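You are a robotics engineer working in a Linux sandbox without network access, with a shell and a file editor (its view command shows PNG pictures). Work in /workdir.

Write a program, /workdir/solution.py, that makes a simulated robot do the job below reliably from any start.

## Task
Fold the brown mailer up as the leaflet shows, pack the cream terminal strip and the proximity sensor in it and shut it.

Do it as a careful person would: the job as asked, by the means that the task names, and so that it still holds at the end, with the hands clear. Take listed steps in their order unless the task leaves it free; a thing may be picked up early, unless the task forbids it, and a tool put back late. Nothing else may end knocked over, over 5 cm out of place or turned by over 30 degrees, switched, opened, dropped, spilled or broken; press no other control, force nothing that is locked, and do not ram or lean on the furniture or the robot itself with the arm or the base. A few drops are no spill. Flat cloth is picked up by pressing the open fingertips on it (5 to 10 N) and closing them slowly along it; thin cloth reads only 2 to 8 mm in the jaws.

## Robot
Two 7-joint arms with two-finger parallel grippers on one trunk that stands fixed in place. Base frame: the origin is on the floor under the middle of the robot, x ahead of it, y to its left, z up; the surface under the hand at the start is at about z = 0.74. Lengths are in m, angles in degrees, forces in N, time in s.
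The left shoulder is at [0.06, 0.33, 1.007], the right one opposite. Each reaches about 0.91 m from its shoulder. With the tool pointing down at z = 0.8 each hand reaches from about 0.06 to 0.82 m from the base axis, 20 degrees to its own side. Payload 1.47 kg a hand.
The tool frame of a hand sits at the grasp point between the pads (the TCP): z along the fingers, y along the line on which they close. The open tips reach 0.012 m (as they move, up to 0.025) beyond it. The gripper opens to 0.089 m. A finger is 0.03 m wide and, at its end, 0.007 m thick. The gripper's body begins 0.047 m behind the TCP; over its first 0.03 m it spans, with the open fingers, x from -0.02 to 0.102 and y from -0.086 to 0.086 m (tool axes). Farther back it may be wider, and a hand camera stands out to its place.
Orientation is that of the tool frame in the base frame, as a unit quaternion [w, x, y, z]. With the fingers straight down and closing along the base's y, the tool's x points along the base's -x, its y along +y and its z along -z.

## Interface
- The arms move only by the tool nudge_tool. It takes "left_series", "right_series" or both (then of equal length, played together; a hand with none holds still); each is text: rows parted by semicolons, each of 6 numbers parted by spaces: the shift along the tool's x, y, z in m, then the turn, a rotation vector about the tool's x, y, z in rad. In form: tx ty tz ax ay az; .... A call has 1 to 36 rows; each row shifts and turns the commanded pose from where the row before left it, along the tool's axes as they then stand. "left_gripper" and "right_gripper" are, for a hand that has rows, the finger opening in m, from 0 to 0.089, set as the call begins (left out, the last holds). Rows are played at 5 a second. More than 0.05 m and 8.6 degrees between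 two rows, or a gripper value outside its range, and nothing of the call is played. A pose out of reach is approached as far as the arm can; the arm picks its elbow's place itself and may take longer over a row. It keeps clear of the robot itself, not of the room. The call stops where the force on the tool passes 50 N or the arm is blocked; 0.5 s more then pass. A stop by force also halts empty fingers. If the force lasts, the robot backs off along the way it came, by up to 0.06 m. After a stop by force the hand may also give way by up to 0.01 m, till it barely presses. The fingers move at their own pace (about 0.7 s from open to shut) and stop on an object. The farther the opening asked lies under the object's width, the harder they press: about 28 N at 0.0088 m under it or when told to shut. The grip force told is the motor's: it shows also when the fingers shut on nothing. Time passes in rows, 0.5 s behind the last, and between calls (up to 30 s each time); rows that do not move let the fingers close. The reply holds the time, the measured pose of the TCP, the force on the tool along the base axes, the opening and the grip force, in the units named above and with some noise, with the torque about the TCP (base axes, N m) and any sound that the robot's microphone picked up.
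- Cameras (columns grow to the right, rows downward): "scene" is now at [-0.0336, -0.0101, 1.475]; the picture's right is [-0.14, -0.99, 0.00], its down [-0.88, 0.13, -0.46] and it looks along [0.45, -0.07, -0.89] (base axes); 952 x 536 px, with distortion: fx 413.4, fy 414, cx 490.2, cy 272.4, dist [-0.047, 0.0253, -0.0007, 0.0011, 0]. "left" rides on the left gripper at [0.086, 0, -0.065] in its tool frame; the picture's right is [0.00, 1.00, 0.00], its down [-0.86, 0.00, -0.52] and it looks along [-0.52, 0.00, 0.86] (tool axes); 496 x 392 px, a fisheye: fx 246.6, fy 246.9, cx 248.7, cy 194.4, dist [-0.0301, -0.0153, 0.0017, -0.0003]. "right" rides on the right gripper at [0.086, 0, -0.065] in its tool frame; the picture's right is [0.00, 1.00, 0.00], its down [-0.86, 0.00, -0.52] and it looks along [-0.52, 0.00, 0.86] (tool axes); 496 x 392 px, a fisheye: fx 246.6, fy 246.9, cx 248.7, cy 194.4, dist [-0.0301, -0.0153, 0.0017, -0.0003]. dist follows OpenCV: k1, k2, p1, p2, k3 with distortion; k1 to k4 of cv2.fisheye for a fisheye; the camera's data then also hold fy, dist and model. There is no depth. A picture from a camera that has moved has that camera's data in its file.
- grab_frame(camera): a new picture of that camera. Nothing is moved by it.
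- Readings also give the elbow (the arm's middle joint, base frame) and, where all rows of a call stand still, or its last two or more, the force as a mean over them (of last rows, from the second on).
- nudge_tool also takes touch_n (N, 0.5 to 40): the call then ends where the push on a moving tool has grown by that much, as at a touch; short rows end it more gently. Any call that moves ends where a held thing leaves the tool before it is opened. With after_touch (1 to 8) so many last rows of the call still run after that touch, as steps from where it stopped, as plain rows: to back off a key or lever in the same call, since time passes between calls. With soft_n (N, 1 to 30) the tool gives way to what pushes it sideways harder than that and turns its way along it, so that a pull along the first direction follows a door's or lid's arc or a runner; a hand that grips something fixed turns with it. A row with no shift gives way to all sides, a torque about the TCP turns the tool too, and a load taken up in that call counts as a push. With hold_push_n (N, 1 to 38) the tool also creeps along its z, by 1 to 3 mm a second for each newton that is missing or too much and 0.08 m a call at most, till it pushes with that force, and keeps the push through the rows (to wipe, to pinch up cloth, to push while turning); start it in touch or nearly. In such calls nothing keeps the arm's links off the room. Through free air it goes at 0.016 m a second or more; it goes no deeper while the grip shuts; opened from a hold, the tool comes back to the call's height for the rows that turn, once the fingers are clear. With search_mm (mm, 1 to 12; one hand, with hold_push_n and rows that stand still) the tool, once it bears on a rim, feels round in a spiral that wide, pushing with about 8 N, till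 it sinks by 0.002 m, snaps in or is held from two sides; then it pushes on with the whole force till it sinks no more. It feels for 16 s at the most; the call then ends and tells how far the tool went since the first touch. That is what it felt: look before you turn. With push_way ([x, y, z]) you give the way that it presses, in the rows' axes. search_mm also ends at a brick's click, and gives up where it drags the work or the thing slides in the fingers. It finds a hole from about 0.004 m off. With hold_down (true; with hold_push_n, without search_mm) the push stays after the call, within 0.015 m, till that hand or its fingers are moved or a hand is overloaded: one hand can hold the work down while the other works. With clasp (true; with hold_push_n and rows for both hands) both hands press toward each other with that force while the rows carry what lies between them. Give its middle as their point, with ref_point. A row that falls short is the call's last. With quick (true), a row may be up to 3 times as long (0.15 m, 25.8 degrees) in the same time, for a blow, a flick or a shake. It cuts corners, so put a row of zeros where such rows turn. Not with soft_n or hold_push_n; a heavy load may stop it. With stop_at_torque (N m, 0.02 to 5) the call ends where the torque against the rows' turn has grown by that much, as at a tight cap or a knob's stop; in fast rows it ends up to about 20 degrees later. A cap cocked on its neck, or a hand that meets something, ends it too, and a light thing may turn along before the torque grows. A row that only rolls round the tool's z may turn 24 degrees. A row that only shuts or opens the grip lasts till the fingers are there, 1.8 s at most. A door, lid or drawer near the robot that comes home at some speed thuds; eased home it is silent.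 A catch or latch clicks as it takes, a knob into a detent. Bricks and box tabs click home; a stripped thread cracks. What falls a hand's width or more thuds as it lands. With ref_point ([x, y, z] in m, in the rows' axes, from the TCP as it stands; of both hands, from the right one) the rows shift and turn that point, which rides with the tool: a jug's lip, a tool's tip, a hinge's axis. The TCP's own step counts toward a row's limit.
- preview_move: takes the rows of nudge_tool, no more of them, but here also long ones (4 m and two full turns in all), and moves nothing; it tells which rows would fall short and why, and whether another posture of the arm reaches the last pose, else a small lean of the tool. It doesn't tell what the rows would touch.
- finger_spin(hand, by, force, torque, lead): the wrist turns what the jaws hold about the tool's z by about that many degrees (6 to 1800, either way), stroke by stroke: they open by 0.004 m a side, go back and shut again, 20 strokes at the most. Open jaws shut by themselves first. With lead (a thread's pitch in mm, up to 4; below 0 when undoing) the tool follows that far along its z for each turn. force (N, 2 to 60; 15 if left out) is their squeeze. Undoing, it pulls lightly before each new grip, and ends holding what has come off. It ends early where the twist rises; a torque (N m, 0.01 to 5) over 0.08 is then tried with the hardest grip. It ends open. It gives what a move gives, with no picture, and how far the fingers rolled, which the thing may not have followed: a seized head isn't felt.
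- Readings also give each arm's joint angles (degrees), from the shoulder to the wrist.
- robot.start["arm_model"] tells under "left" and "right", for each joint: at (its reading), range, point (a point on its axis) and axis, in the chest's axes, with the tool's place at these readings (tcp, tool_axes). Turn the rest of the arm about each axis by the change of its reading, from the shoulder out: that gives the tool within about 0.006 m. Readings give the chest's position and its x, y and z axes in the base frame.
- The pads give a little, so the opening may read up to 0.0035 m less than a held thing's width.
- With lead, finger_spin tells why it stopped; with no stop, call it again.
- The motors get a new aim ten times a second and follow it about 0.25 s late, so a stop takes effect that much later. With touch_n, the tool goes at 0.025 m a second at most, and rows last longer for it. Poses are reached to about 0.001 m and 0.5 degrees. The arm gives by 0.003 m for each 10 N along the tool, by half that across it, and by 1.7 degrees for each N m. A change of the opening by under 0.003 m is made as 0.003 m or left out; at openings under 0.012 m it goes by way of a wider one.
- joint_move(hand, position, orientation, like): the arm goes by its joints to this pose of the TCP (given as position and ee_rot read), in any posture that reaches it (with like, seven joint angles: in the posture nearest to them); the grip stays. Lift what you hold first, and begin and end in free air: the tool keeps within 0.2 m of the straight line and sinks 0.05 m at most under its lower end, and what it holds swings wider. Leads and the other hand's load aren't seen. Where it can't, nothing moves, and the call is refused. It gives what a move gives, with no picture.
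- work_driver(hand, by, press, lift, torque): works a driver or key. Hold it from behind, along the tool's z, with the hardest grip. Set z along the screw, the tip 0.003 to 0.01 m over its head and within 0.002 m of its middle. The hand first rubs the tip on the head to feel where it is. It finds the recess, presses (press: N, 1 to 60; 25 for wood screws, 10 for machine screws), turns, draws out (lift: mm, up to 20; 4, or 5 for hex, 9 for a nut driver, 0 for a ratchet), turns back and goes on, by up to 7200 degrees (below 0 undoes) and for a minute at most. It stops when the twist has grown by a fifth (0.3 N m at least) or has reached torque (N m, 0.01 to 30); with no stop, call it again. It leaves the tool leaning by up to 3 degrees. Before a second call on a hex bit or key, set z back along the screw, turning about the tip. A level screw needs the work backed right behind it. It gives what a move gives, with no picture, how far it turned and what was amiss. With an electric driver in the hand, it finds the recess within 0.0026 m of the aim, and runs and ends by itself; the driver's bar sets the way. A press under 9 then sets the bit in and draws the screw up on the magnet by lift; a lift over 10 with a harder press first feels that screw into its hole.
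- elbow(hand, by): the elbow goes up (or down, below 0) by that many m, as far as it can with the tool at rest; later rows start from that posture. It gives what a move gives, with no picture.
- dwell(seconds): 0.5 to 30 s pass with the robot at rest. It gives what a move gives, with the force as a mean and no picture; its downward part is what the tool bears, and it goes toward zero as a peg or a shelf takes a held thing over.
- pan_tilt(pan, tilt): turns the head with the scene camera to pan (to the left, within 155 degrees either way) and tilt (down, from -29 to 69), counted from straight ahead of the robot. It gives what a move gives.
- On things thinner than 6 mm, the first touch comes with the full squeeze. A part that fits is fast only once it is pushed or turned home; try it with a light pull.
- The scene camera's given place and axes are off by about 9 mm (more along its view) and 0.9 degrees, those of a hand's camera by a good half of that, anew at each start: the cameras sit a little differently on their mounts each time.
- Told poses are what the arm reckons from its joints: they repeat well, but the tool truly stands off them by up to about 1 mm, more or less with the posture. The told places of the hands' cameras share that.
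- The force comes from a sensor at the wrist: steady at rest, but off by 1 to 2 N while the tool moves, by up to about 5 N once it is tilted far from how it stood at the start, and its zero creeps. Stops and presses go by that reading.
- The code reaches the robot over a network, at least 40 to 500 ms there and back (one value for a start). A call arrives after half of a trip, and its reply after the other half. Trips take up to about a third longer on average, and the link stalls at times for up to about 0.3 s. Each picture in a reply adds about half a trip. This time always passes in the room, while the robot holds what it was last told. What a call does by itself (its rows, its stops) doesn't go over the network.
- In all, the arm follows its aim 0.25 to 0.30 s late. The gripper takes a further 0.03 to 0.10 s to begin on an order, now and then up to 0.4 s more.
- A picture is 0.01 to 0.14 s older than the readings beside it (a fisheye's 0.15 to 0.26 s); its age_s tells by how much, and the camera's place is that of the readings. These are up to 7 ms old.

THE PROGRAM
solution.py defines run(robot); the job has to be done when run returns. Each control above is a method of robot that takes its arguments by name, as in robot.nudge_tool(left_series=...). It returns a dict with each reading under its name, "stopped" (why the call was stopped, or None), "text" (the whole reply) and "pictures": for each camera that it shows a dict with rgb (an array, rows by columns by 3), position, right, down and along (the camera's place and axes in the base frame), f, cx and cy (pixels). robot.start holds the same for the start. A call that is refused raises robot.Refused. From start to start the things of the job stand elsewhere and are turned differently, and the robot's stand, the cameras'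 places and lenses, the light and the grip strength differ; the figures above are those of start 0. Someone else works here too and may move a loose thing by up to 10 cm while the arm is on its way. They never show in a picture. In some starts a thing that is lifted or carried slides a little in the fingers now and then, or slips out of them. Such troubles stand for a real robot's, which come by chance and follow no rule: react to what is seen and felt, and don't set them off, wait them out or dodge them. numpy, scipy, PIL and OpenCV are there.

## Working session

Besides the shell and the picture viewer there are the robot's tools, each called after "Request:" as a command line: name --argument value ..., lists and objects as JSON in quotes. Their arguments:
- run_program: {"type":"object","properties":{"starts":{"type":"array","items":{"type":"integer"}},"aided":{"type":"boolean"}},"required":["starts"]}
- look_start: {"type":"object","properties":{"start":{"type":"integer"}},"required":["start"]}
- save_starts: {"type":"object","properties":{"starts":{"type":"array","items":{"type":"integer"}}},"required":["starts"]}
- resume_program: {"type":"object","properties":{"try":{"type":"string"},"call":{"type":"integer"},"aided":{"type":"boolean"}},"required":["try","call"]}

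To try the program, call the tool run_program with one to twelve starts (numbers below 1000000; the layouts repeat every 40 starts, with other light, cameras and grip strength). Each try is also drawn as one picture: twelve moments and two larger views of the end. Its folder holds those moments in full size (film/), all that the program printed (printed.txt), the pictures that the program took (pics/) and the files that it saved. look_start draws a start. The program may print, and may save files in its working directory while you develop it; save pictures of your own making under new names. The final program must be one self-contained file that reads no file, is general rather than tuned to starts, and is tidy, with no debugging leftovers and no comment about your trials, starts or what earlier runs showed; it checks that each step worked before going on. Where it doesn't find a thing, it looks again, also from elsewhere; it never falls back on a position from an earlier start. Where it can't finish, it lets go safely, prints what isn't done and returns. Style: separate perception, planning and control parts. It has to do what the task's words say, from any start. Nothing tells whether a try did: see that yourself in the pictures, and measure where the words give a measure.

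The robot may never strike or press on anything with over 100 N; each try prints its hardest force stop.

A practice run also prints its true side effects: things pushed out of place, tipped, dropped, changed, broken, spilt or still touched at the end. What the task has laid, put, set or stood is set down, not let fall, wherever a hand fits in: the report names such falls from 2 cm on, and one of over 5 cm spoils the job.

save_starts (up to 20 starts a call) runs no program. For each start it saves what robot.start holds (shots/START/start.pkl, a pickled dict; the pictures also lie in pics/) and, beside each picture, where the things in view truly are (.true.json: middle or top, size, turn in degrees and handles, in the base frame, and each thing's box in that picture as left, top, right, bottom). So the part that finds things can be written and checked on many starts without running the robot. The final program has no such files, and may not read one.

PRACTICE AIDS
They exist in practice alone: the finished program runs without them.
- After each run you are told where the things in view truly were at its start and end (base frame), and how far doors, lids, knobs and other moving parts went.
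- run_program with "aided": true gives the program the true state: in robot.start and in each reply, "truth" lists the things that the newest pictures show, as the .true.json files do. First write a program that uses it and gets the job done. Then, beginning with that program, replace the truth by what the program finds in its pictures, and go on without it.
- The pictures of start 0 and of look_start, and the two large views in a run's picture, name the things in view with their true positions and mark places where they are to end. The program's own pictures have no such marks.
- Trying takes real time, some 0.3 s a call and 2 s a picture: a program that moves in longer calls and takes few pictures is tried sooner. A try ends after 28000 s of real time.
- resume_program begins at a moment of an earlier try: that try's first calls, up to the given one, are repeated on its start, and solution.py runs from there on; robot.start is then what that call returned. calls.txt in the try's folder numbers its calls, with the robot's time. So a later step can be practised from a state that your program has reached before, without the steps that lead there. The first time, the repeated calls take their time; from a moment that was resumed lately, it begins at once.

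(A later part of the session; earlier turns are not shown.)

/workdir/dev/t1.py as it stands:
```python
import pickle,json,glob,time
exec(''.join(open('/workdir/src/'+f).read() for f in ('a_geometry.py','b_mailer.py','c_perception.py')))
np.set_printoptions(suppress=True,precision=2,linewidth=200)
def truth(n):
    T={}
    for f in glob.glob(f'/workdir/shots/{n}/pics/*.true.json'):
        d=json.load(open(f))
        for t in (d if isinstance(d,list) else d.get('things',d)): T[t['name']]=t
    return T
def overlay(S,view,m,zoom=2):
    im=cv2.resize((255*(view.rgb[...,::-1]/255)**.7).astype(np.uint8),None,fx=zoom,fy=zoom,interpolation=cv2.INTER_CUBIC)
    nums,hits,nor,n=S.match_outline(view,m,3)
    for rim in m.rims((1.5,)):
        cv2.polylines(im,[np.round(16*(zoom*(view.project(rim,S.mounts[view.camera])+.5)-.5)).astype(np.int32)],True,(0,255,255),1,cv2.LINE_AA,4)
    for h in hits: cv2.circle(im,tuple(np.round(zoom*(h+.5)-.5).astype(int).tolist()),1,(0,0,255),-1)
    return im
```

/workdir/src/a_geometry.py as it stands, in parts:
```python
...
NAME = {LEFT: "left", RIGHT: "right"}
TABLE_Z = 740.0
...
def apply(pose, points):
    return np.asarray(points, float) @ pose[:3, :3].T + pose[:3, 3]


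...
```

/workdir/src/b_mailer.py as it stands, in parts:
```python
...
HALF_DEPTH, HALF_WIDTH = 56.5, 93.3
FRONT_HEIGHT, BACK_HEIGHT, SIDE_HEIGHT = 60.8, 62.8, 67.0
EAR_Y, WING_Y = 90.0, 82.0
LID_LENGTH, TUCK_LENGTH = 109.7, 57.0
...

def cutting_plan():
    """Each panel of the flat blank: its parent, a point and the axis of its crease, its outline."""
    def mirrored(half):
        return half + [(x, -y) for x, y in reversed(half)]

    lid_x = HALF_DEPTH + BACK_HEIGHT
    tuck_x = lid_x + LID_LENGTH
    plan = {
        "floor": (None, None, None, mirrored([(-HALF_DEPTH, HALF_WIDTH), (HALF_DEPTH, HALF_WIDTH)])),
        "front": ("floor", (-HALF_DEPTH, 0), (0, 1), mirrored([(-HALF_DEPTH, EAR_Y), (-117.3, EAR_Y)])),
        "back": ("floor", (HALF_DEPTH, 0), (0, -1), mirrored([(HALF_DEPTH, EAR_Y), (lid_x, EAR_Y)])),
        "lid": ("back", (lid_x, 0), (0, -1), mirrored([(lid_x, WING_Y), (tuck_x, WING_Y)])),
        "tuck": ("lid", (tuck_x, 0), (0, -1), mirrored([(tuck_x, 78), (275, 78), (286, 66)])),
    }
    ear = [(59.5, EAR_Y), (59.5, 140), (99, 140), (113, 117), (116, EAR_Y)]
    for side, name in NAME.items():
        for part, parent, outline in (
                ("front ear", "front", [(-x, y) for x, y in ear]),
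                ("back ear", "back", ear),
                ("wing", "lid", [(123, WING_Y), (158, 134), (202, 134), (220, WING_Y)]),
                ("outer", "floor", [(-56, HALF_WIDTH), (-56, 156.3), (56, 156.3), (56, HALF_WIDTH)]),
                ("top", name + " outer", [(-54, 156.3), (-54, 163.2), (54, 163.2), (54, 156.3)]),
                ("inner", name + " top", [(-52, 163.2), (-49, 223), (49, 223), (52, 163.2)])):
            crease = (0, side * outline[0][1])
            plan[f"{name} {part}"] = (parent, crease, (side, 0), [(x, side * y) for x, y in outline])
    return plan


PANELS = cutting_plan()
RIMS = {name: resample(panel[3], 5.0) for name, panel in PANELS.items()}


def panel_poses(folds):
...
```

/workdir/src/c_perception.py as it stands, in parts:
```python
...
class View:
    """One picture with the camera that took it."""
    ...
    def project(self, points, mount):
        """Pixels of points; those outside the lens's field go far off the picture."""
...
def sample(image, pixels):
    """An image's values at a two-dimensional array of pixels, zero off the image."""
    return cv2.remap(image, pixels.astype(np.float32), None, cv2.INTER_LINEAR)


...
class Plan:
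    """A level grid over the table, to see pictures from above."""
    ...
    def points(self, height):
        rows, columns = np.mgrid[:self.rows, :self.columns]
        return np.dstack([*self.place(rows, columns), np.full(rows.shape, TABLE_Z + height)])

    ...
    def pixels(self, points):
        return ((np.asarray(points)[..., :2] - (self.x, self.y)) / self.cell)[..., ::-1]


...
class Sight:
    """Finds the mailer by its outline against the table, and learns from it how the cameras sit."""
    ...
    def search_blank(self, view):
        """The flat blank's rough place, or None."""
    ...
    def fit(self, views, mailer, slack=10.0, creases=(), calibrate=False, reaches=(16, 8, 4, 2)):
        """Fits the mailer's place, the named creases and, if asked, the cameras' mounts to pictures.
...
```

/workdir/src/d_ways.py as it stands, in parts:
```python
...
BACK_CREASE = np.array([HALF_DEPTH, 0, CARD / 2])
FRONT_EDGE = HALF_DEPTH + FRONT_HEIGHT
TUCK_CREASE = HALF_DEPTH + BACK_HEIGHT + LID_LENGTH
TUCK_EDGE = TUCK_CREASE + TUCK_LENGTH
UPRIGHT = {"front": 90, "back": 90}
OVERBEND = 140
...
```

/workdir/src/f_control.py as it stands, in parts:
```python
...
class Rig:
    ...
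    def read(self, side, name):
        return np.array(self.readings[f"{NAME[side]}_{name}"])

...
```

Request:
run_program --starts '[0,16,20,30]' --aided true

```text
start 0: the program ran to its end; ended at 33 s after 20 calls; force stops 0; side effects: none; picture: runs/042_start0/film.png
truly, at the start (base frame, m): brown mailer middle [0.33, 0.032, 0.741], turned -77.0 degrees; cream terminal strip middle [0.364, 0.309, 0.748], turned 150.0 degrees; brown mailer inside top [0.334, 0.032, 0.743], turned -77.0 degrees; proximity sensor middle [0.378, -0.31, 0.752], turned -98.0 degrees; brown mailer right lid wing middle [0.523, -0.033, 0.741], turned to 0.0 degrees (shut 90.0, open 0.0); brown mailer right back ear middle [0.439, -0.062, 0.741], turned to 0.0 degrees (shut 90.0, open 0.0); brown mailer right inner wall middle [0.372, -0.158, 0.741], turned to 0.0 degrees (shut 90.0, open 0.0); brown mailer right wall top middle [0.364, -0.124, 0.741], turned to 0.0 degrees (shut 90.0, open 0.0); brown mailer right outer wall middle [0.357, -0.09, 0.741], turned to -0.0 degrees (shut 90.0, open 0.0); brown mailer left back ear middle [0.389, 0.163, 0.741], turned to 0.0 degrees (shut 90.0, open 0.0); brown mailer left lid wing middle [0.477, 0.172, 0.741], turned to 0.0 degrees (shut 90.0, open 0.0); brown mailer lid middle [0.5, 0.069, 0.741], turned to -0.0 degrees (shut 90.0, open 0.0); brown mailer tuck flap middle [0.581, 0.087, 0.741], turned to -0.0 degrees (shut 90.0, open 0.0); brown mailer left wall top middle [0.295, 0.188, 0.741], turned to 0.0 degrees (shut 90.0, open 0.0); brown mailer left outer wall middle [0.302, 0.154, 0.741], turned to -0.0 degrees (shut 90.0, open 0.0); brown mailer back wall middle [0.416, 0.051, 0.741], turned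 to -0.0 degrees (shut 90.0, open 0.0)
truly, at the end (base frame, m): brown mailer middle [0.33, 0.032, 0.741], turned -77.0 degrees; cream terminal strip middle [0.364, 0.309, 0.748], turned 150.0 degrees; brown mailer inside top [0.334, 0.032, 0.743], turned -77.0 degrees; proximity sensor middle [0.378, -0.31, 0.752], turned -98.0 degrees; yellow cloth middle [0.516, -0.429, 0.757], its own corners [[0.617, -0.404, 0.748], [0.596, -0.484, 0.741], [0.464, -0.465, 0.741], [0.467, -0.329, 0.741]], 29% lying open; grey t-shirt middle [0.557, 0.517, 0.784], its own corners (two of the hem, then the upper outer ends) [[0.565, 0.423, 0.744], [0.538, 0.528, 0.742], [0.686, 0.437, 0.752], [0.497, 0.448, 0.741]], the middle of its top edge [0.589, 0.628, 0.744], 12% lying open; brown mailer left inner wall middle [0.287, 0.221, 0.741], turned to 0.0 degrees (shut 90.0, open 0.0); brown mailer left wall top middle [0.295, 0.188, 0.741], turned to 0.0 degrees (shut 90.0, open 0.0); brown mailer left back ear middle [0.389, 0.163, 0.741], turned to 0.0 degrees (shut 90.0, open 0.0); brown mailer right inner wall middle [0.372, -0.158, 0.741], turned to 0.0 degrees (shut 90.0, open 0.0)
truly, parts that move: brown mailer right lid wing turns from 90 (shut) to 0 (open) degrees: 0 at the start, 0 to 0 on the way, 0 at the end; brown mailer right back ear turns from 90 (shut) to 0 (open) degrees: 0 at the start, 0 to 0 on the way, 0 at the end; brown mailer right inner wall turns from 90 (shut) to 0 (open) degrees: 0 at the start, 0 to 0 on the way, 0 at the end; brown mailer right wall top turns from 90 (shut) to 0 (open) degrees: 0 at the start, 0 to 0 on the way, 0 at the end; brown mailer right outer wall turns from 90 (shut) to 0 (open) degrees: -0 at the start, -0 to -0 on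 the way, -0 at the end; brown mailer left back ear turns from 90 (shut) to 0 (open) degrees: 0 at the start, 0 to 0 on the way, 0 at the end; brown mailer left lid wing turns from 90 (shut) to 0 (open) degrees: 0 at the start, 0 to 0 on the way, 0 at the end; brown mailer lid turns from 90 (shut) to 0 (open) degrees: -0 at the start, -0 to -0 on the way, -0 at the end
Mailer(x=np.float64(333.26815180949995), y=np.float64(44.166614530015075), yaw=np.float64(12.357496424771867), folds={}) [np.float64(0.5022321428571429)]
0.48278279272326463 [   7.  -25.   -7.  127.    9.   78. -156.] [   8.4  -25.2   -7.6  126.5    8.7   78.5 -155.4]
0.439693222770672 [  50.  -35.  -39.  127.   -9.   78. -138.] [  48.9  -34.4  -38.   126.7   -9.2   78.5 -137.8]
33.2

start 16: the program ran to its end; ended at 41 s after 20 calls; force stops 0; side effects: none; picture: runs/042_start16/film.png
truly, at the start (base frame, m): brown mailer middle [0.595, 0.032, 0.741], turned -72.0 degrees; cream terminal strip middle [0.627, 0.361, 0.748], turned 45.0 degrees; brown mailer inside top [0.599, 0.033, 0.743], turned -72.0 degrees; proximity sensor middle [0.624, -0.271, 0.752], turned -71.0 degrees; brown mailer left inner wall middle [0.534, 0.216, 0.741], turned to 0.0 degrees (shut 90.0, open 0.0); brown mailer left front ear middle [0.477, 0.113, 0.741], turned to -0.0 degrees (shut 90.0, open 0.0); brown mailer left wall top middle [0.544, 0.183, 0.741], turned to 0.0 degrees (shut 90.0, open 0.0); brown mailer left outer wall middle [0.556, 0.15, 0.741], turned to -0.0 degrees (shut 90.0, open 0.0); brown mailer left back ear middle [0.641, 0.168, 0.741], turned to 0.0 degrees (shut 90.0, open 0.0); brown mailer front wall middle [0.512, 0.004, 0.741], turned to 0.0 degrees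 (shut 90.0, open 0.0)
truly, at the end (base frame, m): brown mailer middle [0.595, 0.032, 0.741], turned -72.0 degrees; cream terminal strip middle [0.627, 0.361, 0.748], turned 45.0 degrees; brown mailer inside top [0.599, 0.033, 0.743], turned -72.0 degrees; proximity sensor middle [0.624, -0.271, 0.752], turned -71.0 degrees
truly, parts that move: brown mailer left inner wall turns from 90 (shut) to 0 (open) degrees: 0 at the start, 0 to 0 on the way, 0 at the end; brown mailer left front ear turns from 90 (shut) to 0 (open) degrees: -0 at the start, -0 to -0 on the way, -0 at the end; brown mailer left wall top turns from 90 (shut) to 0 (open) degrees: 0 at the start, 0 to 0 on the way, 0 at the end; brown mailer left outer wall turns from 90 (shut) to 0 (open) degrees: -0 at the start, -0 to -0 on the way, -0 at the end; brown mailer left back ear turns from 90 (shut) to 0 (open) degrees: 0 at the start, 0 to 0 on the way, 0 at the end; brown mailer front wall turns from 90 (shut) to 0 (open) degrees: 0 at the start, 0 to 0 on the way, 0 at the end; brown mailer right front ear turns from 90 (shut) to 0 (open) degrees: -0 at the start, -0 to -0 on the way, -0 at the end; brown mailer right inner wall turns from 90 (shut) to 0 (open) degrees: 0 at the start, 0 to 0 on the way, 0 at the end
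Mailer(x=np.float64(603.2283552196745), y=np.float64(18.82547224432207), yaw=np.float64(17.22620368121562), folds={}) [np.float64(0.8246013667425968)]
0.4376591930719215 [  17.  -26.  -15.  127.    6.   78. -152.] [  17.5  -26.4  -15.   127.     5.5   77.7 -152.2]
0.45057674907088974 [  17.  -26.  -15.  127.    6.   78. -152.] [  18.2  -26.3  -15.5  126.8    5.3   77.9 -151.9]
40.4

start 20: the program ran to its end; ended at 46 s after 20 calls; force stops 0; side effects: none; picture: runs/042_start20/film.png
truly, at the start (base frame, m): brown mailer middle [0.375, -0.201, 0.741], turned -126.0 degrees; cream terminal strip middle [0.363, 0.234, 0.748], turned 133.0 degrees; brown mailer inside top [0.379, -0.203, 0.743], turned -126.0 degrees; proximity sensor middle [0.338, -0.454, 0.752], turned -102.0 degrees; brown mailer left front ear middle [0.372, -0.057, 0.741], turned to -0.0 degrees (shut 90.0, open 0.0); brown mailer left outer wall middle [0.448, -0.099, 0.741], turned to -0.0 degrees (shut 90.0, open 0.0); brown mailer left wall top middle [0.468, -0.071, 0.741], turned to 0.0 degrees (shut 90.0, open 0.0); brown mailer left inner wall middle [0.488, -0.043, 0.741], turned to 0.0 degrees (shut 90.0, open 0.0); brown mailer right lid wing middle [0.456, -0.389, 0.741], turned to 0.0 degrees (shut 90.0, open 0.0); brown mailer front wall middle [0.304, -0.15, 0.741], turned to 0.0 degrees (shut 90.0, open 0.0); brown mailer right back ear middle [0.379, -0.345, 0.741], turned to 0.0 degrees (shut 90.0, open 0.0); brown mailer left back ear middle [0.513, -0.158, 0.741], turned to 0.0 degrees (shut 90.0, open 0.0); brown mailer lid middle [0.517, -0.303, 0.741], turned to -0.0 degrees (shut 90.0, open 0.0); brown mailer back wall middle [0.447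, -0.252, 0.741], turned to -0.0 degrees (shut 90.0, open 0.0); brown mailer right outer wall middle [0.303, -0.303, 0.741], turned to -0.0 degrees (shut 90.0, open 0.0); brown mailer tuck flap middle [0.585, -0.351, 0.741], turned to -0.0 degrees (shut 90.0, open 0.0)
truly, at the end (base frame, m): brown mailer middle [0.375, -0.201, 0.741], turned -126.0 degrees; cream terminal strip middle [0.363, 0.234, 0.748], turned 133.0 degrees; brown mailer inside top [0.379, -0.203, 0.743], turned -126.0 degrees; proximity sensor middle [0.338, -0.454, 0.752], turned -102.0 degrees; brown mailer right back ear middle [0.379, -0.345, 0.741], turned to 0.0 degrees (shut 90.0, open 0.0); brown mailer right lid wing middle [0.456, -0.389, 0.741], turned to 0.0 degrees (shut 90.0, open 0.0); brown mailer right inner wall middle [0.262, -0.359, 0.741], turned to 0.0 degrees (shut 90.0, open 0.0); brown mailer right wall top middle [0.282, -0.331, 0.741], turned to 0.0 degrees (shut 90.0, open 0.0); grey t-shirt middle [0.557, 0.367, 0.784], its own corners (two of the hem, then the upper outer ends) [[0.566, 0.273, 0.744], [0.538, 0.378, 0.742], [0.686, 0.287, 0.752], [0.497, 0.298, 0.741]], the middle of its top edge [0.589, 0.478, 0.744], 12% lying open; brown mailer right outer wall middle [0.303, -0.303, 0.741], turned to -0.0 degrees (shut 90.0, open 0.0); folded grey t-shirt middle [0.403, 0.631, 0.769], turned -89.0 degrees; folded grey t-shirt middle [0.409, 0.638, 0.75], turned -91.0 degrees; yellow cloth middle [0.516, -0.579, 0.757], its own corners [[0.617, -0.554, 0.748], [0.597, -0.634, 0.741], [0.464, -0.615, 0.741], [0.467, -0.479, 0.741]], 29% lying open; brown mailer back wall middle [0.447, -0.252, 0.741], turned to -0.0 degrees (shut 90.0, open 0.0); brown mailer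 lid middle [0.517, -0.303, 0.741], turned to -0.0 degrees (shut 90.0, open 0.0); brown mailer right front ear middle [0.238, -0.244, 0.741], turned to -0.0 degrees (shut 90.0, open 0.0)
truly, parts that move: brown mailer left front ear turns from 90 (shut) to 0 (open) degrees: -0 at the start, -0 to -0 on the way, -0 at the end; brown mailer left outer wall turns from 90 (shut) to 0 (open) degrees: -0 at the start, -0 to -0 on the way, -0 at the end; brown mailer left wall top turns from 90 (shut) to 0 (open) degrees: 0 at the start, 0 to 0 on the way, 0 at the end; brown mailer left inner wall turns from 90 (shut) to 0 (open) degrees: 0 at the start, 0 to 0 on the way, 0 at the end; brown mailer right lid wing turns from 90 (shut) to 0 (open) degrees: 0 at the start, 0 to 0 on the way, 0 at the end; brown mailer front wall turns from 90 (shut) to 0 (open) degrees: 0 at the start, 0 to 0 on the way, 0 at the end; brown mailer right back ear turns from 90 (shut) to 0 (open) degrees: 0 at the start, 0 to 0 on the way, 0 at the end; brown mailer left back ear turns from 90 (shut) to 0 (open) degrees: 0 at the start, 0 to 0 on the way, 0 at the end
Mailer(x=np.float64(371.17166688704174), y=np.float64(-202.77690455635533), yaw=np.float64(-35.49556428389852), folds={}) [np.float64(0.8804347826086957)]
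1.7533833891428525 [  46.  -33.  -36.  127.   -7.   78. -140.] [  45.   -33.1  -35.6  127.1   -6.8   77.8 -140. ]
0.5348745433898963 [   7.  -25.   -7.  127.    9.   78. -156.] [   9.6  -25.3   -8.7  126.6    8.3   78.5 -155. ]
45.4

start 30: the program crashed; ended at 12 s after 7 calls; force stops 1, the hardest at 55 N; side effects: none; picture: runs/042_start30/film.png
truly, at the start (base frame, m): brown mailer middle [0.458, -0.246, 0.741], turned -65.0 degrees; cream terminal strip middle [0.449, 0.212, 0.748], turned -51.0 degrees; brown mailer inside top [0.462, -0.245, 0.743], turned -65.0 degrees; proximity sensor middle [0.454, -0.485, 0.752], turned -76.0 degrees; brown mailer right front ear middle [0.427, -0.387, 0.741], turned to -0.0 degrees (shut 90.0, open 0.0); brown mailer right inner wall middle [0.539, -0.423, 0.741], turned to 0.0 degrees (shut 90.0, open 0.0); brown mailer right wall top middle [0.525, -0.392, 0.741], turned to 0.0 degrees (shut 90.0, open 0.0); brown mailer right outer wall middle [0.51, -0.36, 0.741], turned to -0.0 degrees (shut 90.0, open 0.0); brown mailer left inner wall middle [0.377, -0.07, 0.741], turned to 0.0 degrees (shut 90.0, open 0.0); brown mailer left wall top middle [0.392, -0.101, 0.741], turned to 0.0 degrees (shut 90.0, open 0.0); brown mailer left outer wall middle [0.406, -0.133, 0.741], turned to -0.0 degrees (shut 90.0, open 0.0); brown mailer front wall middle [0.378, -0.283, 0.741], turned to 0.0 degrees (shut 90.0, open 0.0); brown mailer left back ear middle [0.489, -0.106, 0.741], turned to 0.0 degrees (shut 90.0, open 0.0); yellow cloth middle [0.616, -0.629, 0.757], its own corners [[0.717, -0.604, 0.748], [0.697, -0.684, 0.741], [0.564, -0.665, 0.741], [0.567, -0.529, 0.741]], 29% lying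 open; brown mailer left front ear middle [0.332, -0.178, 0.741], turned to -0.0 degrees (shut 90.0, open 0.0); brown mailer right back ear middle [0.585, -0.315, 0.741], turned to 0.0 degrees (shut 90.0, open 0.0)
truly, at the end (base frame, m): brown mailer middle [0.458, -0.246, 0.741], turned -65.0 degrees; cream terminal strip middle [0.449, 0.212, 0.748], turned -51.0 degrees; brown mailer inside top [0.462, -0.245, 0.743], turned -65.0 degrees; proximity sensor middle [0.454, -0.485, 0.752], turned -76.0 degrees; brown mailer back wall middle [0.538, -0.21, 0.741], turned to -0.0 degrees (shut 90.0, open 0.0); brown mailer left outer wall middle [0.406, -0.133, 0.741], turned to -0.0 degrees (shut 90.0, open 0.0); brown mailer left back ear middle [0.489, -0.106, 0.741], turned to 0.0 degrees (shut 90.0, open 0.0); brown mailer front wall middle [0.378, -0.283, 0.741], turned to 0.0 degrees (shut 90.0, open 0.0); brown mailer left wall top middle [0.392, -0.101, 0.741], turned to 0.0 degrees (shut 90.0, open 0.0); brown mailer left front ear middle [0.332, -0.178, 0.741], turned to -0.0 degrees (shut 90.0, open 0.0); brown mailer lid middle [0.617, -0.174, 0.741], turned to -0.0 degrees (shut 90.0, open 0.0); brown mailer left inner wall middle [0.377, -0.07, 0.741], turned to 0.0 degrees (shut 90.0, open 0.0); brown mailer left lid wing middle [0.573, -0.078, 0.741], turned to 0.0 degrees (shut 90.0, open 0.0); brown mailer right back ear middle [0.585, -0.315, 0.741], turned to 0.0 degrees (shut 90.0, open 0.0); brown mailer right outer wall middle [0.51, -0.36, 0.741], turned to -0.0 degrees (shut 90.0, open 0.0); brown mailer right front ear middle [0.427, -0.387, 0.741], turned to -0.0 degrees (shut 90.0, open 0.0)
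truly, parts that move: brown mailer right front ear turns from 90 (shut) to 0 (open) degrees: -0 at the start, -0 to -0 on the way, -0 at the end; brown mailer right inner wall turns from 90 (shut) to 0 (open) degrees: 0 at the start, 0 to 0 on the way, 0 at the end; brown mailer right wall top turns from 90 (shut) to 0 (open) degrees: 0 at the start, 0 to 0 on the way, 0 at the end; brown mailer right outer wall turns from 90 (shut) to 0 (open) degrees: -0 at the start, -0 to -0 on the way, -0 at the end; brown mailer left inner wall turns from 90 (shut) to 0 (open) degrees: 0 at the start, 0 to 0 on the way, 0 at the end; brown mailer left wall top turns from 90 (shut) to 0 (open) degrees: 0 at the start, 0 to 0 on the way, 0 at the end; brown mailer left outer wall turns from 90 (shut) to 0 (open) degrees: -0 at the start, -0 to -0 on the way, -0 at the end; brown mailer front wall turns from 90 (shut) to 0 (open) degrees: 0 at the start, 0 to 0 on the way, 0 at the end
Mailer(x=np.float64(464.00856533210873), y=np.float64(-250.40858594463822), yaw=np.float64(23.505747833017764), folds={}) [np.float64(0.6527777777777778)]
5.341187421576862 [  46.  -33.  -36.  127.   -7.   78. -140.] [  45.3  -33.   -35.7  126.9   -7.1   78.  -139.9]
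Traceback (most recent call last):
  File "solution.py", line 861, in run
    rig.move(s, [p], None, 45, 8); look(NAME[s])
    ~~~~~~~~^^^^^^^^^^^^^^^^^^^^^
  File "solution.py", line 816, in move
    raise Failed(f"the {NAME[side]} hand was held up: {stopped}")
<run_path>.Failed: the left hand was held up: stopped in row 6 (left hand): the force on the tool passed its limit at 55 N (the readings are from after the stop) (hand on the other arm); the commanded pose is now the measured one
```

```bash
cd /workdir; cat > /tmp/a.py <<'E'
exec(open('/workdir/dev/t1.py').read())
for n in (0,16,20):
    pics,T=pickle.load(open(f'runs/042_start{n}/pics.pkl','rb'))
    views=[View(c,p) for c,p in pics]
    S=Sight(); t=time.time()
    m=S.search_blank(views[0]); m,sh=S.fit([views[0]],m)
    m,sh=S.fit(views,m,slack=30,calibrate=True,reaches=(24,12,6,3,2))
    print(n,np.array([m.x,m.y,m.yaw]),np.array(sh),{k:v for k,v in S.mounts.items()},time.time()-t,[ (t['centre'],t['yaw']+90) for t in T if t['name']=='brown mailer'])
    if n==0:
        ims=[overlay(S,v,m,1) for v in views]
        cv2.imwrite('v/s.png',np.vstack([np.hstack(ims[1:4]),np.hstack(ims[4:7]),cv2.resize(np.hstack([ims[0],ims[7]]),(1488,419))]))
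E
python3 /tmp/a.py
```

```text
0 [328.75  31.33  12.54] [0.93 0.86 0.8  0.84 0.79 0.81 0.85 0.92] {'scene': array([ 2.79,  9.96, 11.52,  0.29,  0.43,  0.16,  0.65]), 'left': array([ 5.82,  2.58, -3.59, -0.69, -0.22, -0.19,  0.61]), 'right': array([-0.41,  0.72,  2.89, -0.19,  0.23, -0.35,  0.64])} 3.191873788833618 [([0.33, 0.032, 0.741], 13.0)]
16 [593.48  31.2   18.22] [0.94 0.89 0.72 0.88 0.86 0.91 0.88 0.94] {'scene': array([-3.91,  0.72,  2.99, -0.42, -0.6 , -0.41,  0.32]), 'left': array([ 4.15, -0.83,  5.71, -0.07,  0.05,  0.17,  0.66]), 'right': array([ 5.73,  0.11, -0.46,  0.05,  0.43,  0.22,  0.51])} 3.1185319423675537 [([0.595, 0.032, 0.741], 18.0)]
20 [ 375.61 -199.98  -35.49] [0.86 0.84 0.84 0.78 0.84 0.85 0.85 0.95] {'scene': array([-5.52,  2.38,  4.57,  0.35,  0.13, -0.08,  0.43]), 'left': array([-3.04, -1.59,  9.17, -0.18,  0.1 ,  0.07,  0.93]), 'right': array([-0.03, -0.69,  0.82, -0.35,  0.31,  0.16,  0.7 ])} 3.063068151473999 [([0.375, -0.201, 0.741], -36.0)]
```

View /workdir/v/s.png

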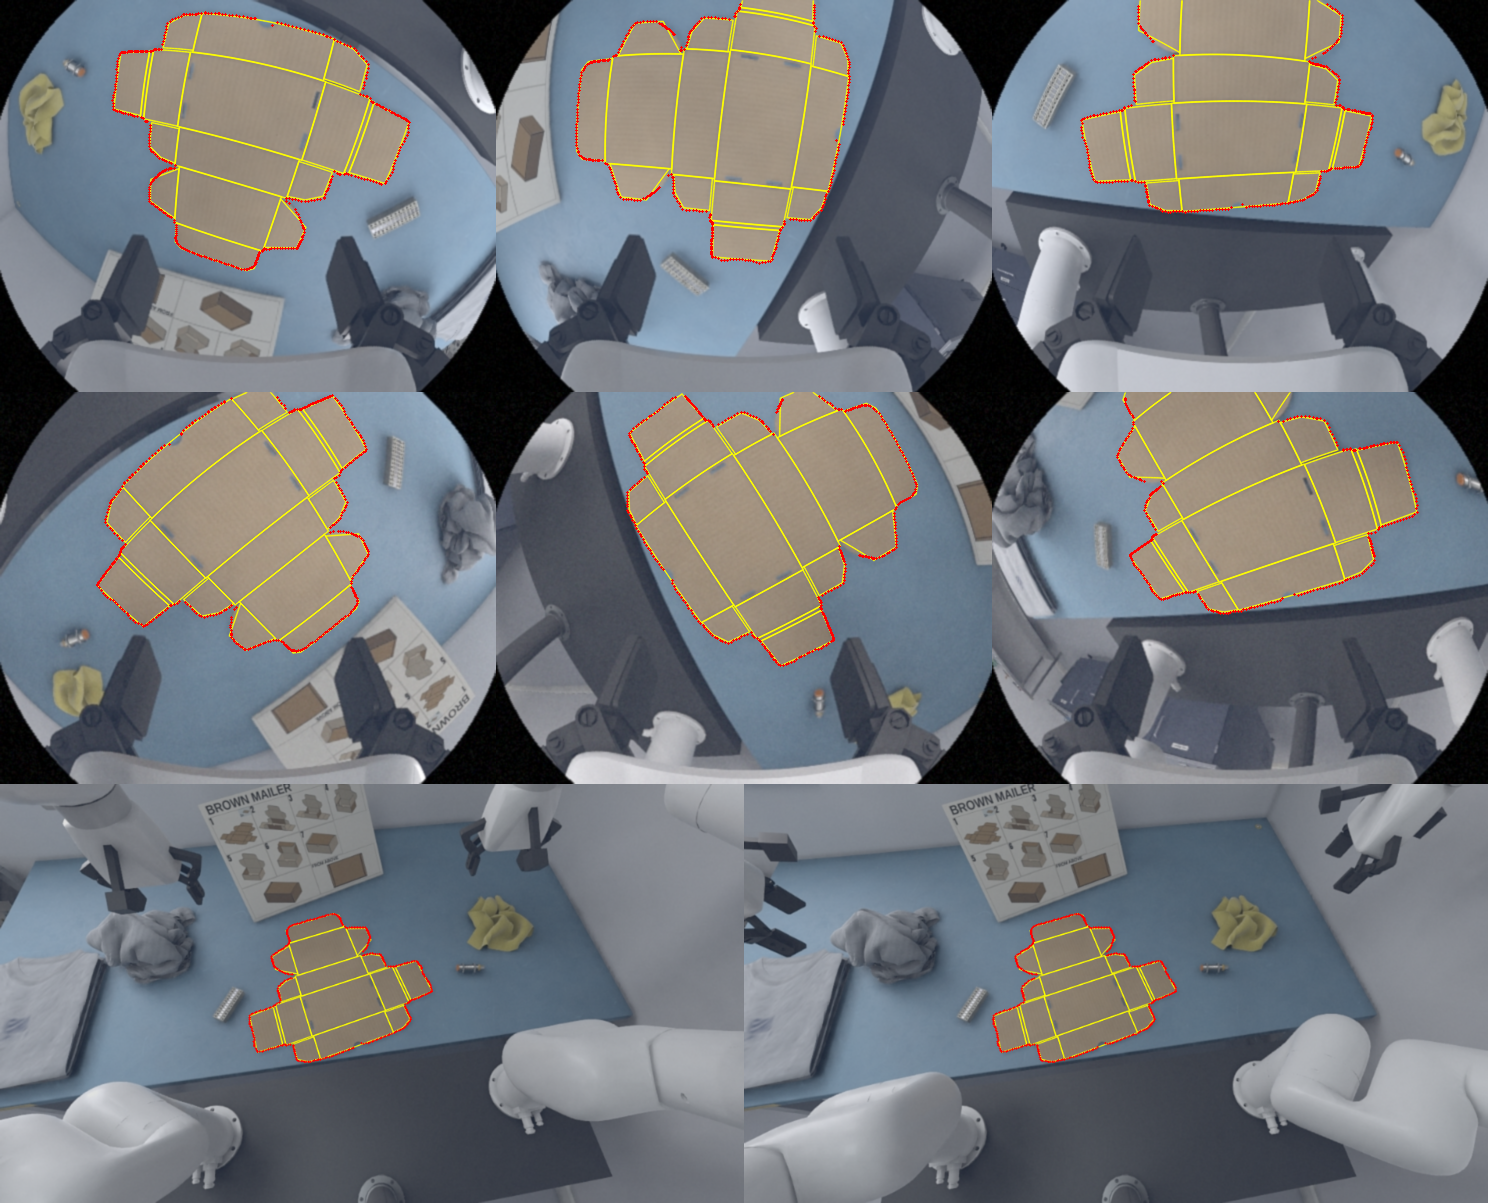

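```bash
cd /workdir; cat > dev/t3.py <<'E'
exec(open('/workdir/dev/t1.py').read())
P=Plan(-135,-240,880,960,.5)
acc=np.zeros((880,960,3));w=np.zeros((880,960));tin=np.zeros((880,960))
for n in (0,16,20):
    pics,T=pickle.load(open(f'/workdir/runs/042_start{n}/pics.pkl','rb'))
    views=[View(c,p) for c,p in pics]
    S=Sight()
    m=S.search_blank(views[0]); m,sh=S.fit([views[0]],m)
    m,sh=S.fit(views,m,slack=30,calibrate=True,reaches=(24,12,6,3,2))
    print(n,np.array([m.x,m.y,m.yaw]),np.array(sh),[round(v[6],2) for v in S.mounts.values()],[ (t['centre'],t['yaw']+90) for t in T if t['name']=='brown mailer'])
    pts=P.points(1.8); pts[...,2]-=TABLE_Z; pts=apply(m.frame,pts)
    for v in views[1:7]:
        px=v.project(pts,S.mounts[v.camera]); ok=(px[...,1]>3)&(px[...,1]<230)&(np.hypot(px[...,0]-248,px[...,1]-195)<230)
        t=sample(v.tint,px); card=np.median(t[250:300,440:520]); 
        acc+=sample(v.rgb,px)*ok[...,None]; w+=ok
im=(acc/np.maximum(w,1)[...,None]); im=(im+im[:,::-1])/2
np.save('/tmp/blank.npy',im)
im=np.clip(im*1.3,0,255).astype(np.uint8)[...,::-1].copy()
for rim in RIMS.values():
    cv2.polylines(im,[np.round(16*P.pixels(rim)).astype(np.int32)],True,(0,0,255),1,cv2.LINE_AA,4)
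im=cv2.resize(im[:,440:],None,fx=1.6,fy=1.6,interpolation=cv2.INTER_CUBIC)
cv2.imwrite('/workdir/v/s.png',im)
E
python3 dev/t3.py; cat > /tmp/b.py <<'E'
import numpy as np,cv2
im=np.load('/tmp/blank.npy'); w=(im[...,0]-im[...,2]).astype(np.float32)
mid=(np.median(w[250:300,440:520])+np.median(w[600:700,850:900]))/2
m=cv2.resize(w,None,fx=4,fy=4,interpolation=cv2.INTER_LINEAR)>mid
c=max(cv2.findContours(m.astype(np.uint8),cv2.RETR_EXTERNAL,cv2.CHAIN_APPROX_NONE)[0],key=len)
a=cv2.approxPolyDP(c,4,True)[:,0].astype(float)
a=(a+.5)/4-.5; p=np.c_[-135+a[:,1]*.5,-239.75+a[:,0]*.5]
print(' '.join('(%.1f,%.1f)'%tuple(v) for v in p if v[1]>-1))
E
python3 /tmp/b.py
```

```text
0 [328.75  31.33  12.54] [0.93 0.86 0.8  0.84 0.79 0.81 0.85 0.92] [np.float64(0.65), np.float64(0.61), np.float64(0.64)] [([0.33, 0.032, 0.741], 13.0)]
16 [593.48  31.2   18.22] [0.94 0.89 0.72 0.88 0.86 0.91 0.88 0.94] [np.float64(0.32), np.float64(0.66), np.float64(0.51)] [([0.595, 0.032, 0.741], 18.0)]
20 [ 375.61 -199.98  -35.49] [0.86 0.84 0.84 0.78 0.84 0.85 0.85 0.95] [np.float64(0.43), np.float64(0.93), np.float64(0.7)] [([0.375, -0.201, 0.741], -36.0)]
(285.7,53.8) (283.9,63.3) (279.8,69.9) (274.4,74.2) (266.9,76.8) (232.4,77.7) (230.2,78.8) (227.2,81.8) (222.7,83.9) (220.2,88.1) (204.8,132.1) (203.1,134.6) (199.7,135.9) (172.4,135.8) (167.9,134.9) (163.9,132.9) (147.1,121.2) (134.7,109.8) (127.3,99.7) (122.6,89.6) (120.4,88.7) (118.2,91.1) (117.2,93.7) (114.9,117.7) (101.9,140.6) (97.7,142.1) (68.8,142.2) (64.8,141.7) (60.3,139.7) (58.9,140.4) (57.7,153.7) (54.4,158.3) (53.7,160.8) (50.7,220.4) (48.3,223.4) (42.4,224.2) (36.8,226.2) (23.2,226.2) (15.2,223.8) (-15.6,223.9) (-23.6,226.3) (-34.4,226.3) (-48.3,222.8) (-49.8,220.9) (-50.6,217.2) (-53.1,161.3) (-53.9,158.1) (-57.1,153.7) (-58.4,140.3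) (-59.8,139.6) (-66.7,142.1) (-97.3,142.1) (-99.9,141.4) (-102.7,138.8) (-112.6,121.9) (-115.3,114.9) (-116.6,94.1) (-118.8,85.7) (-118.8,14.6) (-117.7,11.6) (-110.6,6.3) (-108.4,0.6)
```

View /workdir/v/s.png

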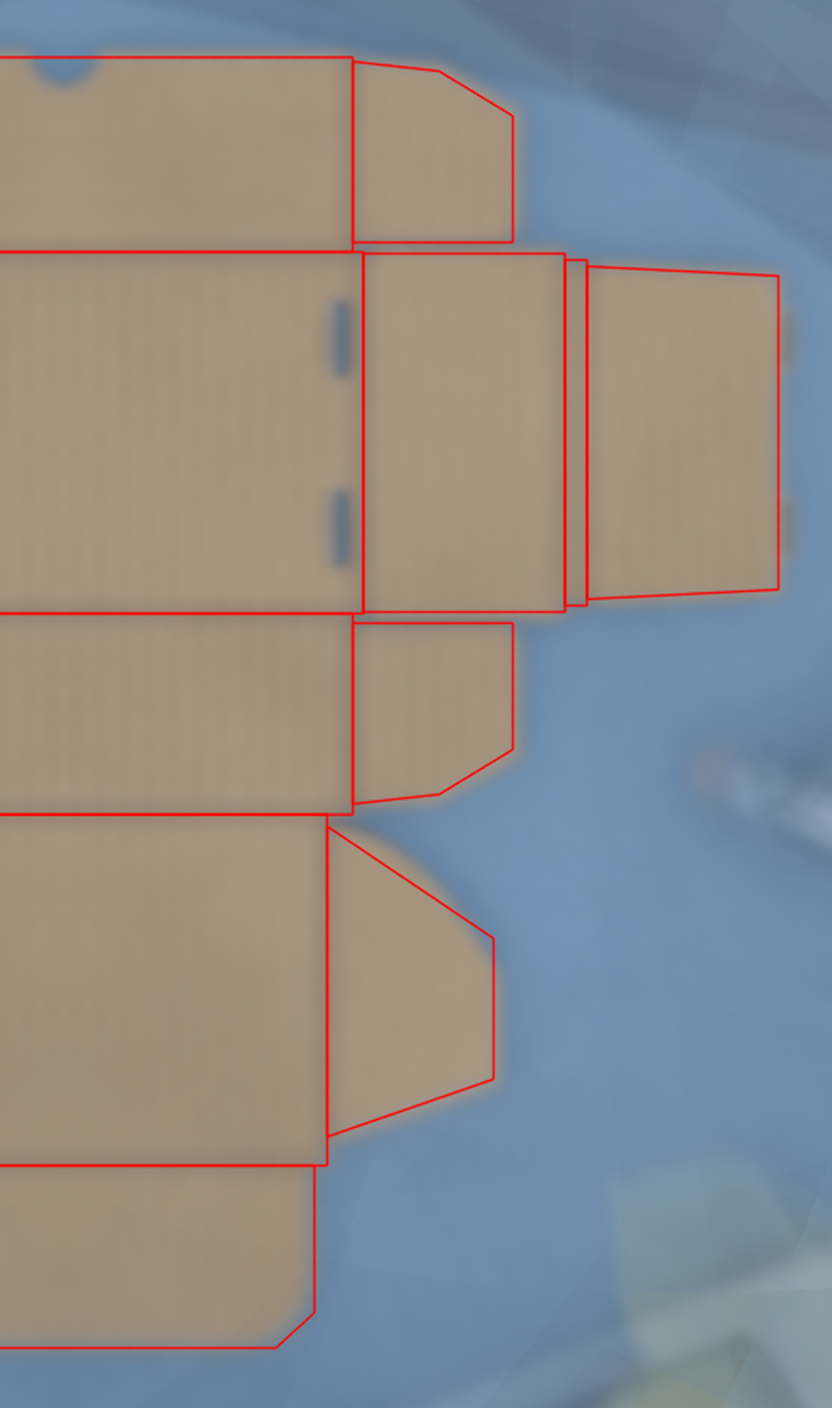

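```bash
cd /workdir; python3 - <<'E'
s=open('src/b_mailer.py').read()
a=s.index('def cutting_plan'); b=s.index('PANELS = ')
s=s[:a]+'''def cutting_plan():
    """Each panel of the flat blank: its parent, a point and the axis of its crease, its outline."""
    def mirrored(half):
        return half + [(x, -y) for x, y in reversed(half)]

    lid_x = HALF_DEPTH + BACK_HEIGHT
    front = [(-HALF_DEPTH, EAR_Y), (-FRONT_EDGE, EAR_Y), (-FRONT_EDGE, 10), (-FRONT_EDGE + 7, 7), (-FRONT_EDGE + 10, 1)]
    tuck = [(TUCK_CREASE, 76.7), (262, 76.7), (273, 73.5), (281, 65), (TUCK_EDGE, 53)]
    ear = [(59.5, EAR_Y), (59.5, 141), (100.5, 141), (113.8, 117.3), (116.2, EAR_Y)]
    wing = [(122, WING_Y), (124, 90), (128, 99), (135.5, 109), (148, 120.5), (168, 134.7), (202.5, 134.7), (220.5, WING_Y)]
    inner = [(52.5, 163.2), (49.3, 222.7), (39, 222.7), (37, 226), (21, 226), (19, 222.7)]
    plan = {
        "floor": (None, None, None, mirrored([(-HALF_DEPTH, HALF_WIDTH), (HALF_DEPTH, HALF_WIDTH)])),
        "front": ("floor", (-HALF_DEPTH, 0), (0, 1), mirrored(front)),
        "back": ("floor", (HALF_DEPTH, 0), (0, -1), mirrored([(HALF_DEPTH, EAR_Y), (lid_x, EAR_Y)])),
        "lid": ("back", (lid_x, 0), (0, -1), mirrored([(lid_x, WING_Y), (TUCK_CREASE, WING_Y)])),
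        "tuck": ("lid", (TUCK_CREASE, 0), (0, -1), mirrored(tuck)),
    }
    for side, name in NAME.items():
        for part, parent, outline in (
                ("front ear", "front", [(-x, y) for x, y in ear]),
                ("back ear", "back", ear),
                ("wing", "lid", wing),
                ("outer", "floor", [(-56.3, HALF_WIDTH), (-56.3, 156.3), (56.3, 156.3), (56.3, HALF_WIDTH)]),
                ("top", name + " outer", [(-53, 156.3), (-53, 163.2), (53, 163.2), (53, 156.3)]),
                ("inner", name + " top", inner + [(-x, y) for x, y in reversed(inner)])):
            crease = (0, side * outline[0][1])
            plan[f"{name} {part}"] = (parent, crease, (side, 0), [(x, side * y) for x, y in outline])
    return plan


'''+s[b:]
a=s.index('FRONT_HEIGHT, BACK'); b=s.index('def cutting_plan')
s=s[:a]+'''BACK_HEIGHT, SIDE_HEIGHT = 62.8, 67.0
EAR_Y, WING_Y = 90.0, 82.0
FRONT_EDGE, TUCK_CREASE, TUCK_EDGE = 117.4, 229.0, 284.7


'''+s[b:]
open('src/b_mailer.py','w').write(s)
s=open('src/d_ways.py').read()
s=s.replace('''FRONT_EDGE = HALF_DEPTH + FRONT_HEIGHT
TUCK_CREASE = HALF_DEPTH + BACK_HEIGHT + LID_LENGTH
TUCK_EDGE = TUCK_CREASE + TUCK_LENGTH
''','')
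open('src/d_ways.py','w').write(s)
E
python3 dev/t3.py; python3 /tmp/b.py; cat > /tmp/a.py <<'E'
exec(open('/workdir/dev/t1.py').read())
for n in range(40):
    T=truth(n)
    if 'mailer leaflet' in T: print(n,T['mailer leaflet'])
for n in (0,16,20):
    pics,T=pickle.load(open(f'runs/042_start{n}/pics.pkl','rb'))
    for c,p in pics:
        v=View(c,p); t=v.tint[v.rgb.sum(2)>60]
        h,e=np.histogram(t,np.arange(-.26,.26,.02)); print(n,c[0],' '.join('%2d'%x for x in 100*h/h.sum()))
E
python3 /tmp/a.py
```

```text
0 [328.69  31.25  12.68] [1.   0.99 0.99 0.99 0.98 1.   0.99 1.  ] [np.float64(0.44), np.float64(0.45), np.float64(0.7)] [([0.33, 0.032, 0.741], 13.0)]
16 [593.76  31.24  18.27] [0.97 0.99 0.97 0.98 0.94 0.99 0.99 0.97] [np.float64(0.23), np.float64(0.7), np.float64(0.4)] [([0.595, 0.032, 0.741], 18.0)]
20 [ 375.59 -200.23  -35.52] [0.91 0.97 0.97 0.94 0.99 0.99 1.   1.  ] [np.float64(0.28), np.float64(0.71), np.float64(0.61)] [([0.375, -0.201, 0.741], -36.0)]
(286.2,52.4) (284.6,62.8) (280.1,70.2) (274.8,74.3) (266.3,77.1) (233.3,77.7) (231.1,78.6) (227.4,82.1) (223.1,84.1) (220.7,87.9) (205.2,132.3) (203.2,135.1) (199.3,136.3) (171.1,135.9) (163.2,132.6) (144.2,118.9) (134.3,109.3) (127.7,100.1) (122.8,89.7) (121.8,88.7) (120.8,88.8) (118.2,91.7) (117.4,93.9) (116.1,113.7) (114.9,118.7) (104.1,138.4) (101.7,141.3) (97.7,142.4) (65.4,142.2) (60.8,140.1) (59.1,140.8) (57.8,154.2) (54.6,158.7) (53.8,161.2) (52.6,196.2) (50.7,221.3) (48.1,224.1) (42.8,224.7) (37.2,226.7) (23.3,226.8) (15.3,224.4) (-15.6,224.6) (-23.1,226.9) (-35.3,226.9) (-48.6,223.4) (-50.2,221.1) (-50.8,216.7) (-53.3,160.9) (-54.1,158.6) (-57.3,153.8) (-58.6,140.8) (-60.1,139.9) (-66.3,142.4) (-96.7,142.6) (-100.1,141.9) (-103.9,137.7) (-113.7,120.9) (-115.6,115.8) (-116.9,94.3) (-119.2,86.1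) (-119.2,14.6) (-117.7,11.2) (-111.1,6.6) (-108.8,1.3)
5 {'name': 'mailer leaflet', 'centre': [0.787, -0.084, 0.873], 'size': [0.42, 0.193, 0.265], 'yaw': -92.0, 'tilt': 0, 'foot_top_z': [0.74, 1.005], 'box': [59, 210, 327, 344]}
0 s  0  0  0  0  1 12  9  4  6  6 14 28  8  0  0  0  0  4  0  0  0  0  0  0  0
0 l  0  0  0  0  0 20 16  4  4  3  7  8  4  0  1  0  1 23  0  0  0  0  0  0  0
0 l  0  0  0  0  0 12 16  6 14  3  6  6  3  0  0  0  1 24  0  0  0  0  0  0  0
0 l  0  0  0  0  0 18 10  5 10  3  8 15  0  0  0  0  1 22  0  0  0  0  0  0  0
0 r  0  0  0  0  0  5 24 11  4  6  2  5  4  4  0  0  0  5 21  0  0  0  0  0  0
0 r  0  0  0  0  0  7 21  3  5 10  6  5  7  1  0  0  0  5 22  0  0  0  0  0  0
0 r  0  0  0  0  0  3 18  9  7 11  5 10  6  0  0  0  0  5 19  0  0  0  0  0  0
0 s  0  0  0  0  1 13  9  4  6  7 14 26  7  0  0  0  0  4  1  0  0  0  0  0  0
16 s  0  0  0  0  5  4  1  1  8 19 42  5  4  2  0  0  2  0  0  0  0  0  0  0  0
16 l  0  0  0  0  0 11 20  4  3  3 11 14  2  3  0  0  0 13  7  0  0  0  0  0  0
16 l  0  0  0  0  0  3 16  9  6  7 17 10  1  0  0  0  0 16  7  0  0  0  0  0  0
16 l  0  0  0  0  0  8 12  5  6  5 14 21  1  0  0  0  0 12  7  0  0  0  0  0  0
16 r  0  0  0  0  2 20 11  3  3  8 15  6  3  0  0  0  2 17  0  0  0  0  0  0  0
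16 r  0  0  0  0  2 17  4  4  5 11 18  7  1  0  0  0  2 21  0  0  0  0  0  0  0
16 r  0  0  0  0  1 14 11  5  5  9 21  8  0  0  0  0  1 17  0  0  0  0  0  0  0
16 s  0  0  0  0  6  5  1  2  8 24 40  4  1  1  0  0  2  0  0  0  0  0  0  0  0
20 s  0  0  0  0  0  6  8  1  3  5 16 45  8  0  0  0  0  3  0  0  0  0  0  0  0
20 l  0  0  0  0 20 22  4  2  3  5  2  6  0  1  0  1 24  0  0  0  0  0  0  0  0
20 l  0  0  0  0 11 23  6  5  8  4  4  3  0  0  0  1 25  1  0  0  0  0  0  0  0
20 l  0  0  0  0 16 12  4  6  7  4 16  0  0  0  0  1 25  0  0  0  0  0  0  0  0
20 r  0  0  0  0  2 24 13  4  4  1  7  5  4  0  0  0  4 22  1  0  0  0  0  0  0
20 r  0  0  0  0  3 24  4  3  5  9  6  9  3  0  0  0  4 22  1  0  0  0  0  0  0
20 r  0  0  0  0  1 16 15  6  5  7  9  9  0  0  0  0  4 20  0  0  0  0  0  0  0
20 s  0  0  0  0  0 10  9  1  3  6 20 34  5  2  0  0  0  3  0  0  0  0  0  0  0
```

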